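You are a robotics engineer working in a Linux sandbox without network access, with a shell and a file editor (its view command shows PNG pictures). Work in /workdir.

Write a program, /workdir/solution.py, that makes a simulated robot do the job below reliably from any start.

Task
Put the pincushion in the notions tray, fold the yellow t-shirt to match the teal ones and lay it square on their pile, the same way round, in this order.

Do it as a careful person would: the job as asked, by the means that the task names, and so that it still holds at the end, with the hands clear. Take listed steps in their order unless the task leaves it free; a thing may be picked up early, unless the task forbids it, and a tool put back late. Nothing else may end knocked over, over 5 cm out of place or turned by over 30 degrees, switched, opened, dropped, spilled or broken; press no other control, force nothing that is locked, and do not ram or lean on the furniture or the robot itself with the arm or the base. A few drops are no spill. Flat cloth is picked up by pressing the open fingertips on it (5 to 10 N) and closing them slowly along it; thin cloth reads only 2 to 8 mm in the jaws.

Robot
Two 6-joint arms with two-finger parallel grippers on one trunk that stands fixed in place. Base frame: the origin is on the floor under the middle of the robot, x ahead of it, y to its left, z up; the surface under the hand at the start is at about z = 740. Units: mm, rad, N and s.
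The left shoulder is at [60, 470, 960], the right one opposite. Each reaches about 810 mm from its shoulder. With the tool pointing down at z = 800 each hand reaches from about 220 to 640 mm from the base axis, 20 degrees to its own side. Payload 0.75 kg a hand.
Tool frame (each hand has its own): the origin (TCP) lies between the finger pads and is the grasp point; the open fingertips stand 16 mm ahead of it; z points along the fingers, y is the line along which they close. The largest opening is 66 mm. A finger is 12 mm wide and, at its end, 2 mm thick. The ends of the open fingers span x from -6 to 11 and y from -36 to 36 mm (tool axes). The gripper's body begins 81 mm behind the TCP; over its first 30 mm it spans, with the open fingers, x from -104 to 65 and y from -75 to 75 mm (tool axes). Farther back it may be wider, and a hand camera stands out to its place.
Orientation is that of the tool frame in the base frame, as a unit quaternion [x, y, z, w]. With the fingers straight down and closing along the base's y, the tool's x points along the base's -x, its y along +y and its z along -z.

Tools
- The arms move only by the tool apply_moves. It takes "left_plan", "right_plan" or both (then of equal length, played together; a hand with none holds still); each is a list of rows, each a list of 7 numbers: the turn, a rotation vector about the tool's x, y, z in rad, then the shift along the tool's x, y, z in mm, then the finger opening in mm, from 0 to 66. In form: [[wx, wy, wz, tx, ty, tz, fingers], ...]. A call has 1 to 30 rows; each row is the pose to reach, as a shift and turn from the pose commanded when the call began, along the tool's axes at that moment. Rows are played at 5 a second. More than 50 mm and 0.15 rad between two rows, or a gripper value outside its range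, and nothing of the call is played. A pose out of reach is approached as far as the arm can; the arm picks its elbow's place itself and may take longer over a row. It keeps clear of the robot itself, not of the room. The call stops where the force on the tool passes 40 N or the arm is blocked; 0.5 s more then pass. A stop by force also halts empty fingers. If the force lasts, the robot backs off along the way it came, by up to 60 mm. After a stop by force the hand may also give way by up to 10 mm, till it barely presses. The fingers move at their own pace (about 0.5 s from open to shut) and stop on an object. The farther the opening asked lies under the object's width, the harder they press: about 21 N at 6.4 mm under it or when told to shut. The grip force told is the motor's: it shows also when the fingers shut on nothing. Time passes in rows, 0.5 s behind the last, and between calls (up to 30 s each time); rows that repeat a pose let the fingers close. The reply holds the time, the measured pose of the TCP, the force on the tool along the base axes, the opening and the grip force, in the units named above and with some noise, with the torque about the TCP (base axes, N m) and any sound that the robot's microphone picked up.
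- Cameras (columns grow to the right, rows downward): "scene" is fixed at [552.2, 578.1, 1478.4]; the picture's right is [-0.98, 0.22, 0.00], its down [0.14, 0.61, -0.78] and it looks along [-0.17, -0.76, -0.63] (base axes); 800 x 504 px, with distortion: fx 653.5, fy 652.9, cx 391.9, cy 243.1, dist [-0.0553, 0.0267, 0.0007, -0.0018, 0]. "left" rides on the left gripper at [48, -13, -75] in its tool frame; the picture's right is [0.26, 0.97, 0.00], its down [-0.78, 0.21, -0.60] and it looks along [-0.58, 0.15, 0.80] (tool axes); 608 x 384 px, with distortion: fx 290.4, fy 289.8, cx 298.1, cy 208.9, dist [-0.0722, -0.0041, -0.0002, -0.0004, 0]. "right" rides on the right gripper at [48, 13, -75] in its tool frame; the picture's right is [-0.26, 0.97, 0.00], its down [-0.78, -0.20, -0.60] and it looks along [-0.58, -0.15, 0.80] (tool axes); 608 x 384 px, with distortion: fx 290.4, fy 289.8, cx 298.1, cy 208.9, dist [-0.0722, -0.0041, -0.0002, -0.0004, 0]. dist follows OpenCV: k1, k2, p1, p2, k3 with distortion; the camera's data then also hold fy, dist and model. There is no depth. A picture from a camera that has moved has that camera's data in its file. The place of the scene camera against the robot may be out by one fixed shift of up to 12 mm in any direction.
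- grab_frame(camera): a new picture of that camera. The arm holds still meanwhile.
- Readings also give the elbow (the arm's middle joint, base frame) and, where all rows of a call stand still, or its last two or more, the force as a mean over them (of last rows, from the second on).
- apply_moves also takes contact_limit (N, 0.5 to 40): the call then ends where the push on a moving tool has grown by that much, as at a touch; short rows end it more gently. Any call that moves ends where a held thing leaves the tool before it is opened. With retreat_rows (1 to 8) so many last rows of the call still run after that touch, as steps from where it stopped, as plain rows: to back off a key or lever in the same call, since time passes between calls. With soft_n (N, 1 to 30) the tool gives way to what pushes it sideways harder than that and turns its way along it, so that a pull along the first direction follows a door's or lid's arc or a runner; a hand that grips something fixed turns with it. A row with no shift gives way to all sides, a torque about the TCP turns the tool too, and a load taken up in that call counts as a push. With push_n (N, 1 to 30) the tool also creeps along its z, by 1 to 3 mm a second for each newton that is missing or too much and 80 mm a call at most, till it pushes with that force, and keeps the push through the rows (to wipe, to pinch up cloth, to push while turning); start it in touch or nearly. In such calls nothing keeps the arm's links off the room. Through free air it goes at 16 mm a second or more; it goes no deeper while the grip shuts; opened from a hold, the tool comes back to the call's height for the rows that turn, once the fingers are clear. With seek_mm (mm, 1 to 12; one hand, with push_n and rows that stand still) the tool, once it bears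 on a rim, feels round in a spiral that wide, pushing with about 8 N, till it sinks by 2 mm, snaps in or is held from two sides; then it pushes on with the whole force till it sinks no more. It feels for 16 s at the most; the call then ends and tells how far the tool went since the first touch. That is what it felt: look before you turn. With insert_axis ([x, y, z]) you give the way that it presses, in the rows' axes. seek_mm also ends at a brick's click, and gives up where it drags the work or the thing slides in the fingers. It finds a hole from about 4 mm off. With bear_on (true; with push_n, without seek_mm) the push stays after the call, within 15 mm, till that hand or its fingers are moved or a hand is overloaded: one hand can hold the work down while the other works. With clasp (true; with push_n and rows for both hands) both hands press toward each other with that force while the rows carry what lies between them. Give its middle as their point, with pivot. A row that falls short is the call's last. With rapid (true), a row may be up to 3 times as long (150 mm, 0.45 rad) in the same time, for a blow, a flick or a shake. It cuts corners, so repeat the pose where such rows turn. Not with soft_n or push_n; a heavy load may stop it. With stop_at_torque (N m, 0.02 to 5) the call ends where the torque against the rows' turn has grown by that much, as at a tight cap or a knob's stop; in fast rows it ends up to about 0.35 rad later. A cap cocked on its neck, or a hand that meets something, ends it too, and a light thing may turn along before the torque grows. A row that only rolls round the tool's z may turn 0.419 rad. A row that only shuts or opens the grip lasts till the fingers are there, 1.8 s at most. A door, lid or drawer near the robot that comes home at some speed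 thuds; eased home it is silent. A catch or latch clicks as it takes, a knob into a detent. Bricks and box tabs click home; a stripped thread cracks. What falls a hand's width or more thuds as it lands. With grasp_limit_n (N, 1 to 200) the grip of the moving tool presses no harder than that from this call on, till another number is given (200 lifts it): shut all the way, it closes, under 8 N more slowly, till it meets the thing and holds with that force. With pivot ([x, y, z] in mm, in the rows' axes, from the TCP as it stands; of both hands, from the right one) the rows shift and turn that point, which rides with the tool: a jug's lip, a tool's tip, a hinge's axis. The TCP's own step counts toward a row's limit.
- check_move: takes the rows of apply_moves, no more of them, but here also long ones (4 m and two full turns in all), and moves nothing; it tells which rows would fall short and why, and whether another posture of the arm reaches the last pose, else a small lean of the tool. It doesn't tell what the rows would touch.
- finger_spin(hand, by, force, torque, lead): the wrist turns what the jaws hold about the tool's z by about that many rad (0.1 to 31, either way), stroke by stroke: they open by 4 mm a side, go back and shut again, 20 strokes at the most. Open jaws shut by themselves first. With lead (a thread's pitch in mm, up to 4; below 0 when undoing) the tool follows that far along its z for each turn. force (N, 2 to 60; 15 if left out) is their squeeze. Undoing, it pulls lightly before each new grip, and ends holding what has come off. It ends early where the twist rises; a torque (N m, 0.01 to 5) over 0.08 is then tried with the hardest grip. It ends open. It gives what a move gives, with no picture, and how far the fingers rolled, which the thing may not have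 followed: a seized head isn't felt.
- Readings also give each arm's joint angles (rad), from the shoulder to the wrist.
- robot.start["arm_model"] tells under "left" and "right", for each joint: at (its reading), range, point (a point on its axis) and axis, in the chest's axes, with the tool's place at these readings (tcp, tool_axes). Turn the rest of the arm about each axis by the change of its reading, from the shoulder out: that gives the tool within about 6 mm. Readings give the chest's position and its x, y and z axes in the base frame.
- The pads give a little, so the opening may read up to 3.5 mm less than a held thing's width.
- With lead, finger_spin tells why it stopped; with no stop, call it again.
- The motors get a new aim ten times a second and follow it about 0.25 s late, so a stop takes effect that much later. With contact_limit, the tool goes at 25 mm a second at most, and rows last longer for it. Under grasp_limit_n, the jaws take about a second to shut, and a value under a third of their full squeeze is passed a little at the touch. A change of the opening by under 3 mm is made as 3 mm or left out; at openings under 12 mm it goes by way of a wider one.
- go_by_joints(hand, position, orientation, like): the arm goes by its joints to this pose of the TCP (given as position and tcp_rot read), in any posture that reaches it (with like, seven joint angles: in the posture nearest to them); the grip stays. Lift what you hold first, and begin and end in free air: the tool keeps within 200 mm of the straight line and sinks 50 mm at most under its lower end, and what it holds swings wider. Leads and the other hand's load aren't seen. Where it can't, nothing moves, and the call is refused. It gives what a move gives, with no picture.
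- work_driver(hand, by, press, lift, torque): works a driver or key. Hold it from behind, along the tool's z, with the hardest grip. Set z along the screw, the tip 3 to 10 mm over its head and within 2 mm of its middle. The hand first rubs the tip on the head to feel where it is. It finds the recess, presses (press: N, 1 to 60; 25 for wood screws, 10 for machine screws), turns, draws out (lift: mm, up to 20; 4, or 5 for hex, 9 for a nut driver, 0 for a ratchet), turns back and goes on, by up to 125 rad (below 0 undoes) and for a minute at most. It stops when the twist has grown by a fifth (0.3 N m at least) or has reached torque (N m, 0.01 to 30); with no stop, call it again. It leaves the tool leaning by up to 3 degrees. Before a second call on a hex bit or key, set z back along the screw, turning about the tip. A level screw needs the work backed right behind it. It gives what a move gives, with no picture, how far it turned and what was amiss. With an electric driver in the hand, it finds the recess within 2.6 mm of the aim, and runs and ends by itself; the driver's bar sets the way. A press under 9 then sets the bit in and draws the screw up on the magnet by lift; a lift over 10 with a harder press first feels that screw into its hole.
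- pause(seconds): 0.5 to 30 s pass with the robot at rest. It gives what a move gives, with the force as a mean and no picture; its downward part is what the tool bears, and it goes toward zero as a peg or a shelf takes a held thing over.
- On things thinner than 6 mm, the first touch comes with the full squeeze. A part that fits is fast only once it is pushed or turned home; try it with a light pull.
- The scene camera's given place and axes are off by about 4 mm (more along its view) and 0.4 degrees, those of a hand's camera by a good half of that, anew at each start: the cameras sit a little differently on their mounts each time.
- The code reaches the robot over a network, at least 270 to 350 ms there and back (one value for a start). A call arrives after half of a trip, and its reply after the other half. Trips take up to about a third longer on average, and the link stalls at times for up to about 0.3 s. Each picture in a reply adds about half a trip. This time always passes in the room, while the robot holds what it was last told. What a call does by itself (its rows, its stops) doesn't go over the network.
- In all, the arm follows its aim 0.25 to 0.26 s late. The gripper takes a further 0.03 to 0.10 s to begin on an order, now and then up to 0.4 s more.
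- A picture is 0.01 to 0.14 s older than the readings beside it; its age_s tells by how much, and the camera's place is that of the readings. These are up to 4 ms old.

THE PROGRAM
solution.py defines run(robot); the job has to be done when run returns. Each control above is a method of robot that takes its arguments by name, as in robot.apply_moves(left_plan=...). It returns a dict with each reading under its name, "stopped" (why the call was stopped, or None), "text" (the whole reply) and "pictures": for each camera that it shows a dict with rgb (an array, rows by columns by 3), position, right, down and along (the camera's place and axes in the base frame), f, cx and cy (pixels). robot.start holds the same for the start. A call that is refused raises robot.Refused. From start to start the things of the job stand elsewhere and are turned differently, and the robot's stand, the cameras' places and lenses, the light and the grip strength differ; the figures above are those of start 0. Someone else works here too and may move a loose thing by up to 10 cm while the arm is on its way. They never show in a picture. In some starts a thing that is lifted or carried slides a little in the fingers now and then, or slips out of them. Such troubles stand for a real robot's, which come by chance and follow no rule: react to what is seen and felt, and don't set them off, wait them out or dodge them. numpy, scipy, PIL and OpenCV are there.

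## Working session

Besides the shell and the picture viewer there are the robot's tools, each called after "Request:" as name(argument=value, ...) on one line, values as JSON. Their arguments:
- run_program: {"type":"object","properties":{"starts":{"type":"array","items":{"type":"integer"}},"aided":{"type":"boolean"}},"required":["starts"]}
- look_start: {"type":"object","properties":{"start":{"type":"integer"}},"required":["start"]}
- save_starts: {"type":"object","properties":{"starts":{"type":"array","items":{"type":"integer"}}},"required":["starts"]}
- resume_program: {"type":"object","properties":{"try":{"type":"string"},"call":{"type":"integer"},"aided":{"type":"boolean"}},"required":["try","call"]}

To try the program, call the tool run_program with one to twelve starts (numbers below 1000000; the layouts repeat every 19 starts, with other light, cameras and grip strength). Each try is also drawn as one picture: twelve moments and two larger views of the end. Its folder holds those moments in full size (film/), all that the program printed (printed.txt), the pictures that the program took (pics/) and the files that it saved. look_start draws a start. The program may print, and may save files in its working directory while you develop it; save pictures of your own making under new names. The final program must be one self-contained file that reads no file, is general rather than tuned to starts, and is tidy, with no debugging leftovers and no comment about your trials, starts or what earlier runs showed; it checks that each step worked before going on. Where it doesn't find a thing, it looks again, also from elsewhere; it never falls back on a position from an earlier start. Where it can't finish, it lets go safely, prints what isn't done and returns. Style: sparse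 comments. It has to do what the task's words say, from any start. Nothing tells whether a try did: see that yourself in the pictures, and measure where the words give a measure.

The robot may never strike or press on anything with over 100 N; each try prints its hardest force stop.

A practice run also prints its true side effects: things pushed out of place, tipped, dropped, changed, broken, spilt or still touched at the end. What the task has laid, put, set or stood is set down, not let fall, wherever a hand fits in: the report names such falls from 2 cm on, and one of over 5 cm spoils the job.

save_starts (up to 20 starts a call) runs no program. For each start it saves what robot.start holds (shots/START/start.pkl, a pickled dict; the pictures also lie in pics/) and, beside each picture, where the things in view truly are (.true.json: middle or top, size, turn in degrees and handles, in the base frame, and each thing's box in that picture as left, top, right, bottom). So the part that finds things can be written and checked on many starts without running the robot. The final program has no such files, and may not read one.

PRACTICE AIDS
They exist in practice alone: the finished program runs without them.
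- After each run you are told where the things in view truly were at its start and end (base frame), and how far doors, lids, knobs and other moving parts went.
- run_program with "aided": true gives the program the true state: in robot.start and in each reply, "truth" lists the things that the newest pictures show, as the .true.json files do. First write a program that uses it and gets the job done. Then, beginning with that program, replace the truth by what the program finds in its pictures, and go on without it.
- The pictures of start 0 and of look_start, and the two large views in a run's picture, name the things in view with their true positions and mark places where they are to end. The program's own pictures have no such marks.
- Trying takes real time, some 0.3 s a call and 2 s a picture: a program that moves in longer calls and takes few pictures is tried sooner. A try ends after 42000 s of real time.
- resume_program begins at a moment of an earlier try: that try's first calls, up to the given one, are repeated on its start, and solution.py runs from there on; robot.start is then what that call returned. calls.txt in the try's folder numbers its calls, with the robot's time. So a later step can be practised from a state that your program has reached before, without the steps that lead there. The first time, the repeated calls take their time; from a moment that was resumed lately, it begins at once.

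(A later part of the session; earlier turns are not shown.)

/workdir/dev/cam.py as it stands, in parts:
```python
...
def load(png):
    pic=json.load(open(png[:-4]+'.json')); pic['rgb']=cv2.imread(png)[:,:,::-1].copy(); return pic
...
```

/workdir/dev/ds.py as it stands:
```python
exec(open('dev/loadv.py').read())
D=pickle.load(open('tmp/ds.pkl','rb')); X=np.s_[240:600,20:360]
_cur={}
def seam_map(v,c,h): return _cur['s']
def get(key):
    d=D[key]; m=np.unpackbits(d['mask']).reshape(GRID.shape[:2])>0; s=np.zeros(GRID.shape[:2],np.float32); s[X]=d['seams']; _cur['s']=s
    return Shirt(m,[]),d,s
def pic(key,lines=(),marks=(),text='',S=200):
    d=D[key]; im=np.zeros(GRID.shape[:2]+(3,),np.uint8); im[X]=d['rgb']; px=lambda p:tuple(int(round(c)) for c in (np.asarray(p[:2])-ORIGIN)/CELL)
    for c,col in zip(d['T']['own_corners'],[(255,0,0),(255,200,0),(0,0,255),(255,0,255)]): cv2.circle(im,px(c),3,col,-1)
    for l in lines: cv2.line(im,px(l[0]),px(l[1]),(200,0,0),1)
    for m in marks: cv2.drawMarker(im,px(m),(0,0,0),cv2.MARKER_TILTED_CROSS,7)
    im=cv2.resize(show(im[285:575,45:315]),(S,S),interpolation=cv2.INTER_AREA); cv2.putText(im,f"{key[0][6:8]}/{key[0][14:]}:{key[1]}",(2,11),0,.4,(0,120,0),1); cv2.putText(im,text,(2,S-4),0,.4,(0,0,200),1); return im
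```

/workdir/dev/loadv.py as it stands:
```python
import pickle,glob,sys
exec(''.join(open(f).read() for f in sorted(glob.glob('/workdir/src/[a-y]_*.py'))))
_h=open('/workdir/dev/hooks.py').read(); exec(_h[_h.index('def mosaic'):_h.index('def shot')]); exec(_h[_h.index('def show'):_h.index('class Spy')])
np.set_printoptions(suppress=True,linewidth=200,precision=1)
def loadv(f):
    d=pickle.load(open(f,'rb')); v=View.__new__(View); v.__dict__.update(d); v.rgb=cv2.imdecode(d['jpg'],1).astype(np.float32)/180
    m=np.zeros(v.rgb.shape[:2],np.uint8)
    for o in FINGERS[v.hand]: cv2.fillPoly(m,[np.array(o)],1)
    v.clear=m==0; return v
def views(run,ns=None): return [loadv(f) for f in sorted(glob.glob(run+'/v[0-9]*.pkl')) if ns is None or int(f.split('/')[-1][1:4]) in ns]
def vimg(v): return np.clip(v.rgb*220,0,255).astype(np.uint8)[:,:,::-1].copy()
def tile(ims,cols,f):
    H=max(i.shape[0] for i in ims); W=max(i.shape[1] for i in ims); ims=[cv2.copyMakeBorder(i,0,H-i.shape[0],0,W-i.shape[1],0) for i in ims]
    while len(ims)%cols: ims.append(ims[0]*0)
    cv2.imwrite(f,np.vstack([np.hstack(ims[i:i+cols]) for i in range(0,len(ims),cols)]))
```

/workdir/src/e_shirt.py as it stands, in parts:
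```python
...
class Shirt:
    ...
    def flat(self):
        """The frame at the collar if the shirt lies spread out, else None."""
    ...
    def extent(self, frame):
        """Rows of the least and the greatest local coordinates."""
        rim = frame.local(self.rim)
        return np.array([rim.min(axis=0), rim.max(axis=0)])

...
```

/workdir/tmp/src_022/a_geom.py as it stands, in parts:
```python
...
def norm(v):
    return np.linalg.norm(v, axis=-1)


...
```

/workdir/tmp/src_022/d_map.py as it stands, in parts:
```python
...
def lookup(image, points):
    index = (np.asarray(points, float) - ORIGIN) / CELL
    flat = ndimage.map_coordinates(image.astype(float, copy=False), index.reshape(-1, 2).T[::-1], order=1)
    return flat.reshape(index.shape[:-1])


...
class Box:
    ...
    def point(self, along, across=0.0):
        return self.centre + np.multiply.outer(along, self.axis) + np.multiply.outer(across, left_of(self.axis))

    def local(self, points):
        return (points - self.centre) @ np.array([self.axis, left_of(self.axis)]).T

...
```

```bash
cd /workdir; cat > tmp/n1.py <<'E'
exec(open('dev/ds.py').read())
import inspect
out=[]
for key in D:
    S,d,seams=get(key); F=S.flat()
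    if F is None: continue
    C=F.local(np.array(d['T']['own_corners'])[:,:2]); 
    across = np.arange(-36, 37, 3); u, v = np.meshgrid(np.arange(-76, -40, 2), np.arange(-34, 35, 2))
    cl=np.max([np.percentile(lookup(seams, F.point(u[..., None] + across ** 2 / bend, v[..., None] + across)),25, axis=-1) for bend in (36, 44, 54, 66)])
    out.append((C[0,1]>C[1,1],round(cl,3),np.ptp(S.extent(F)[:,0])>360))
for f in (True,False):
    for L in (True,False): print('front' if f else 'back','long' if L else 'short',sorted(float(c) for a,c,l in out if a==f and l==L))
E
python3 tmp/n1.py; cat dev/fake.py
```

```text
front long [0.043, 0.044, 0.046, 0.046, 0.046, 0.047, 0.047, 0.047, 0.047, 0.048, 0.048, 0.048, 0.048, 0.048, 0.049, 0.049, 0.049, 0.051, 0.051, 0.051, 0.051, 0.051, 0.052, 0.052, 0.052, 0.052, 0.053, 0.053, 0.053, 0.054, 0.054, 0.054, 0.054, 0.055, 0.055, 0.057, 0.057, 0.059, 0.062]
front short [0.036, 0.05, 0.051, 0.051, 0.051, 0.051, 0.051, 0.053, 0.053, 0.053, 0.053, 0.058]
back long [0.003, 0.003, 0.006, 0.015, 0.031]
back short []
"""kinematic stand-in: checks row limits, draws flat things"""
import sys,os,pickle,numpy as np,cv2
from scipy.spatial.transform import Rotation as Rot
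sys.path.insert(0,'/workdir/dev'); os.chdir('/workdir'); import layouts, calib1
class Fake:
    class Refused(Exception): pass
    def __init__(s,n,shape):
        s.start=pickle.load(open(f'/workdir/shots/{n}/start.pkl','rb')); s.T=layouts.things(n); s.T.update({k:v for k,v in layouts.things(n+19).items() if k not in s.T})
        s.p={};s.R={};s.g={};s.m={}; s.t=0; s.shape=shape; s.hold=None; s.rays={}
        for h in('left','right'):
            s.p[h]=np.array(s.start[h+'_position']);s.R[h]=Rot.from_quat(s.start[h+'_tcp_rot']).as_matrix();s.g[h]=66; c=s.start['pictures'][h]
            s.m[h]=s.R[h].T@(c['position']-s.p[h]),s.R[h].T@np.array([c['right'],c['down'],c['along']]).T
            uv=np.stack(np.meshgrid(np.arange(608),np.arange(384)),-1).reshape(-1,2); s.rays[h]=calib1.rays(dict(c,right=np.eye(3)[0],down=np.eye(3)[1],along=np.eye(3)[2]),uv).reshape(384,608,3)
        tr=s.T['notions tray']['top']; s.near=tr[0]-375; s.left=np.clip(tr[1]+670,255,385); s.pin=np.array(s.T['pincushion']['centre'][:2]); s.start['truth']=s.truth()
    def truth(s):
        s.T["yellow t-shirt"].update(neck=[0,0,0],lies_open=1,top_z=0,corners=[[0,0,0]]*4); s.T['yellow t-shirt']['own_corners']=[[*s.poly()[i],741] for i in s.shape[1]]
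        return list(s.T.values())
    def poly(s): return np.array(s.shape[0],float)+[s.near,0]
    def reply(s):
        r={'stopped':None,'text':'','t':s.t}
        for h in s.p: r.update({h+'_position':s.p[h].tolist(),h+'_tcp_rot':Rot.from_matrix(s.R[h]).as_quat().tolist(),h+'_opening':max(s.g[h],50 if s.hold==h else 3),h+'_ft_force':[0,0,0],h+'_joint angles':[0]*7})
        return r
    def go_by_joints(s,hand,position,orientation,like): s.p[hand]=np.array(position);s.R[hand]=Rot.from_quat(orientation).as_matrix(); s.t+=3; return s.reply()
    def pause(s,seconds): s.t+=seconds; return s.reply()
    def apply_moves(s,**k):
        ns={len(v) for n,v in k.items() if n.endswith('_plan')}; assert len(ns)==1 and 1<=min(ns)<=30; s.t+=.85+.2*min(ns); f=3 if k.get('rapid') else 1
        for h in s.p:
            if h+'_plan' not in k: continue
            P=np.array(k[h+'_plan']); assert np.isfinite(P).all(); Q=np.vstack([np.zeros(7),P]); assert np.linalg.norm(np.diff(Q[:,3:6],axis=0),axis=1).max()<=50*f
            r=Rot.from_rotvec(Q[:,:3]); assert (r[:-1].inv()*r[1:]).magnitude().max()<=.15*f; assert P[:,6].min()>=0 and P[:,6].max()<=66
            s.p[h]=s.p[h]+s.R[h]@P[-1,3:6]; s.R[h]=s.R[h]@r[-1].as_matrix(); s.g[h]=P[-1,6]
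            if s.g[h]<50 and s.p[h][2]<782 and np.linalg.norm(s.p[h][:2]-s.pin)<12: s.hold=h
            if s.hold==h: s.pin=s.p[h][:2].copy(); s.hold=h if s.g[h]<55 else None
        return s.reply()
    def grab_frame(s,camera):
        s.t+=.4; c=dict(s.start['pictures'][camera])
        if camera!='scene':
            h=camera; o=s.p[h]+s.R[h]@s.m[h][0]; A=s.R[h]@s.m[h][1]; c.update(position=o,right=A[:,0],down=A[:,1],along=A[:,2]); d=s.rays[h]@A.T
            im=np.zeros((384,608,3),np.float32)+[120,90,80]
            def draw(poly,z,col):
                m=np.zeros((1500,1100),np.uint8); cv2.fillPoly(m,[np.int32((np.array(poly)+[0,900])*16)],255,shift=4); P=(o[:2]+d[...,:2]*(o[2]-z)/np.maximum(-d[...,2:],1e-3)+[0,900]).astype(np.float32)
                a=cv2.remap(m,P[...,0],P[...,1],1)[...,None]/255.; im[:]=im*(1-a)+a*col
            circ=lambda c,r:np.array(c[:2])+r*np.array([[np.cos(a),np.sin(a)] for a in np.arange(0,6.28,.2)])
            draw([[s.near,s.left],[s.near+663,s.left],[s.near+663,s.left-1000],[s.near,s.left-1000]],740,[220,220,220]); draw(s.poly(),743,[200,165,70]); a_=np.arange(-46,47,4.); U=np.c_[s.poly()[8][0]-60+a_**2/48,s.poly()[8][1]+a_]; draw(np.r_[U-[2,0],U[::-1]+[2,0]],743,[150,120,50])
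            t=s.T['notions tray']; draw(layouts.box(t['top'],[170,110],t['yaw']),758,[190,160,112]); a=np.radians(t['yaw']); draw(circ(np.array(t['top'][:2])+48*np.array([np.cos(a),np.sin(a)]),24),758,[220,220,220])
            t=s.T['teal_top']; draw(layouts.box(t['centre'],t['size'],t['yaw']),776,[80,125,128]); a=np.radians(t['yaw']+90); draw(circ(np.array(t['centre'][:2])+60*np.array([np.cos(a),np.sin(a)]),15),776,[60,95,98])
            draw(circ(s.pin,26),758,[110,45,42]); im[cv2.imread(f'/workdir/tmp/mask_{h}.png',0)<90]=20; c['rgb']=cv2.GaussianBlur(im,(0,0),.8).astype(np.uint8)
        return {'pictures':{camera:c},'truth':s.truth(),'stopped':None,'text':''}
T=np.array([[0,142],[230,142],[235,190],[310,215],[353,105],[367,85],[380,65],[392,45],[385,0],[392,-45],[380,-65],[367,-85],[353,-105],[310,-215],[235,-190],[230,-142],[0,-142]])
SH={'N':(T+[30,30],[16,0,13,3]),'F':(T*[-1,1]+[410,30],[0,10,3,7])}
if __name__=='__main__':
    for n in map(int,sys.argv[2:]):
        os.chdir('/workdir'); r=Fake(n,SH[sys.argv[1]]); os.system(f'rm -rf tmp/fake; mkdir -p tmp/fake'); g={}; exec(compile(open('solution.py').read(),'/workdir/solution.py','exec'),g); os.chdir('tmp/fake'); print('start',n); g['run'](r)
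```

```bash
cd /workdir; python3 - <<'E'
import pickle,glob,numpy as np
for run in sorted(glob.glob('runs/02[02]_start*')):
    seq={}
    for f in sorted(glob.glob(run+'/v[0-9]*.pkl'))[:26]:
        d=pickle.load(open(f,'rb'))
        for k,t in d['truth'].items():
            if k=='yellow t-shirt' or 'teal' in k and d['call']>70: continue
            c=t.get('centre') or t.get('top')
            if c is None: continue
            s=seq.setdefault(k,[])
            if not s or np.linalg.norm(np.subtract(s[-1][1],c))>6: s.append((d['call'],[round(x) for x in c]))
    print(run[5:],{k[:10]:v for k,v in seq.items() if len(v)>1})
E
cat runs/022_start12/printed.txt | tail -5; sed -n 1,12p runs/022_start12/calls.txt | cut -c1-200
```

```text
020_start0 {'pincushion': [(5, [277, 97, 756]), (44, [596, -420, 761])]}
020_start1 {'pincushion': [(5, [306, 87, 756]), (44, [597, -341, 761])]}
020_start11 {'pincushion': [(5, [291, 281, 756]), (42, [295, 85, 756]), (54, [563, -278, 761])]}
020_start12 {'pincushion': [(5, [347, 258, 756]), (43, [293, -9, 756]), (55, [536, -238, 761])]}
020_start13 {'pincushion': [(5, [247, 214, 756]), (42, [292, -143, 756]), (54, [532, -382, 761])]}
020_start14 {'pincushion': [(5, [427, 165, 756]), (42, [282, -13, 756]), (54, [593, -297, 761])]}
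020_start17 {'pincushion': [(5, [318, 205, 756]), (42, [282, 89, 756]), (54, [548, -330, 761])]}
020_start2 {'pincushion': [(5, [290, 159, 756]), (44, [519, -278, 761])]}
020_start4 {'pincushion': [(5, [285, 117, 756]), (44, [604, -348, 761])]}
020_start6 {'pincushion': [(5, [270, 206, 756]), (42, [291, 44, 756]), (54, [626, -421, 761])]}
020_start8 {'pincushion': [(5, [327, 175, 756]), (44, [662, -361, 761])]}
020_start9 {'pincushion': [(5, [258, 177, 756]), (42, [282, -16, 756]), (54, [621, -416, 761])]}
022_start0 {'pincushion': [(5, [277, 97, 756]), (44, [598, -419, 761])]}
022_start1 {'pincushion': [(5, [306, 87, 756]), (44, [599, -342, 761])]}
022_start11 {'pincushion': [(5, [291, 281, 756]), (42, [293, 88, 756]), (54, [567, -282, 761])]}
022_start12 {'pincushion': [(5, [347, 258, 756]), (42, [292, -12, 756]), (54, [537, -242, 761])]}
022_start13 {'pincushion': [(5, [247, 214, 756]), (42, [292, -144, 756]), (54, [532, -383, 761])]}
022_start14 {'pincushion': [(5, [427, 165, 756]), (42, [283, -12, 756]), (54, [596, -293, 761])]}
022_start2 {'pincushion': [(5, [290, 159, 756]), (44, [518, -278, 761])]}
022_start3 {'pincushion': [(5, [307, 95, 756]), (44, [526, -400, 761])]}
022_start4 {'pincushion': [(5, [285, 117, 756]), (44, [605, -345, 761])]}
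022_start6 {'pincushion': [(5, [270, 206, 756]), (42, [290, 44, 756]), (54, [624, -422, 761])]}
022_start8 {'pincushion': [(5, [327, 175, 756]), (38, [380, 154, 756]), (40, [397, 147, 756]), (48, [658, -359, 761])]}
022_start9 {'pincushion': [(5, [258, 177, 756]), (42, [282, -16, 756]), (48, [279, 61, 756]), (58, [619, -415, 761])]}
  File "solution.py", line 1061, in spread
    raise Failed("the t-shirt could not be spread out")
<run_path>.Failed: the t-shirt could not be spread out

wall 2293 t 271.4
1 1.7 s apply_moves
2 2.7 s go_by_joints
3 3.7 s go_by_joints
4 5.8 s apply_moves
5 6.1 s grab_frame
6 8.3 s apply_moves
7 8.6 s grab_frame
8 12.0 s apply_moves
9 12.3 s grab_frame
10 14.8 s apply_moves
11 15.2 s grab_frame
12 18.6 s apply_moves
```

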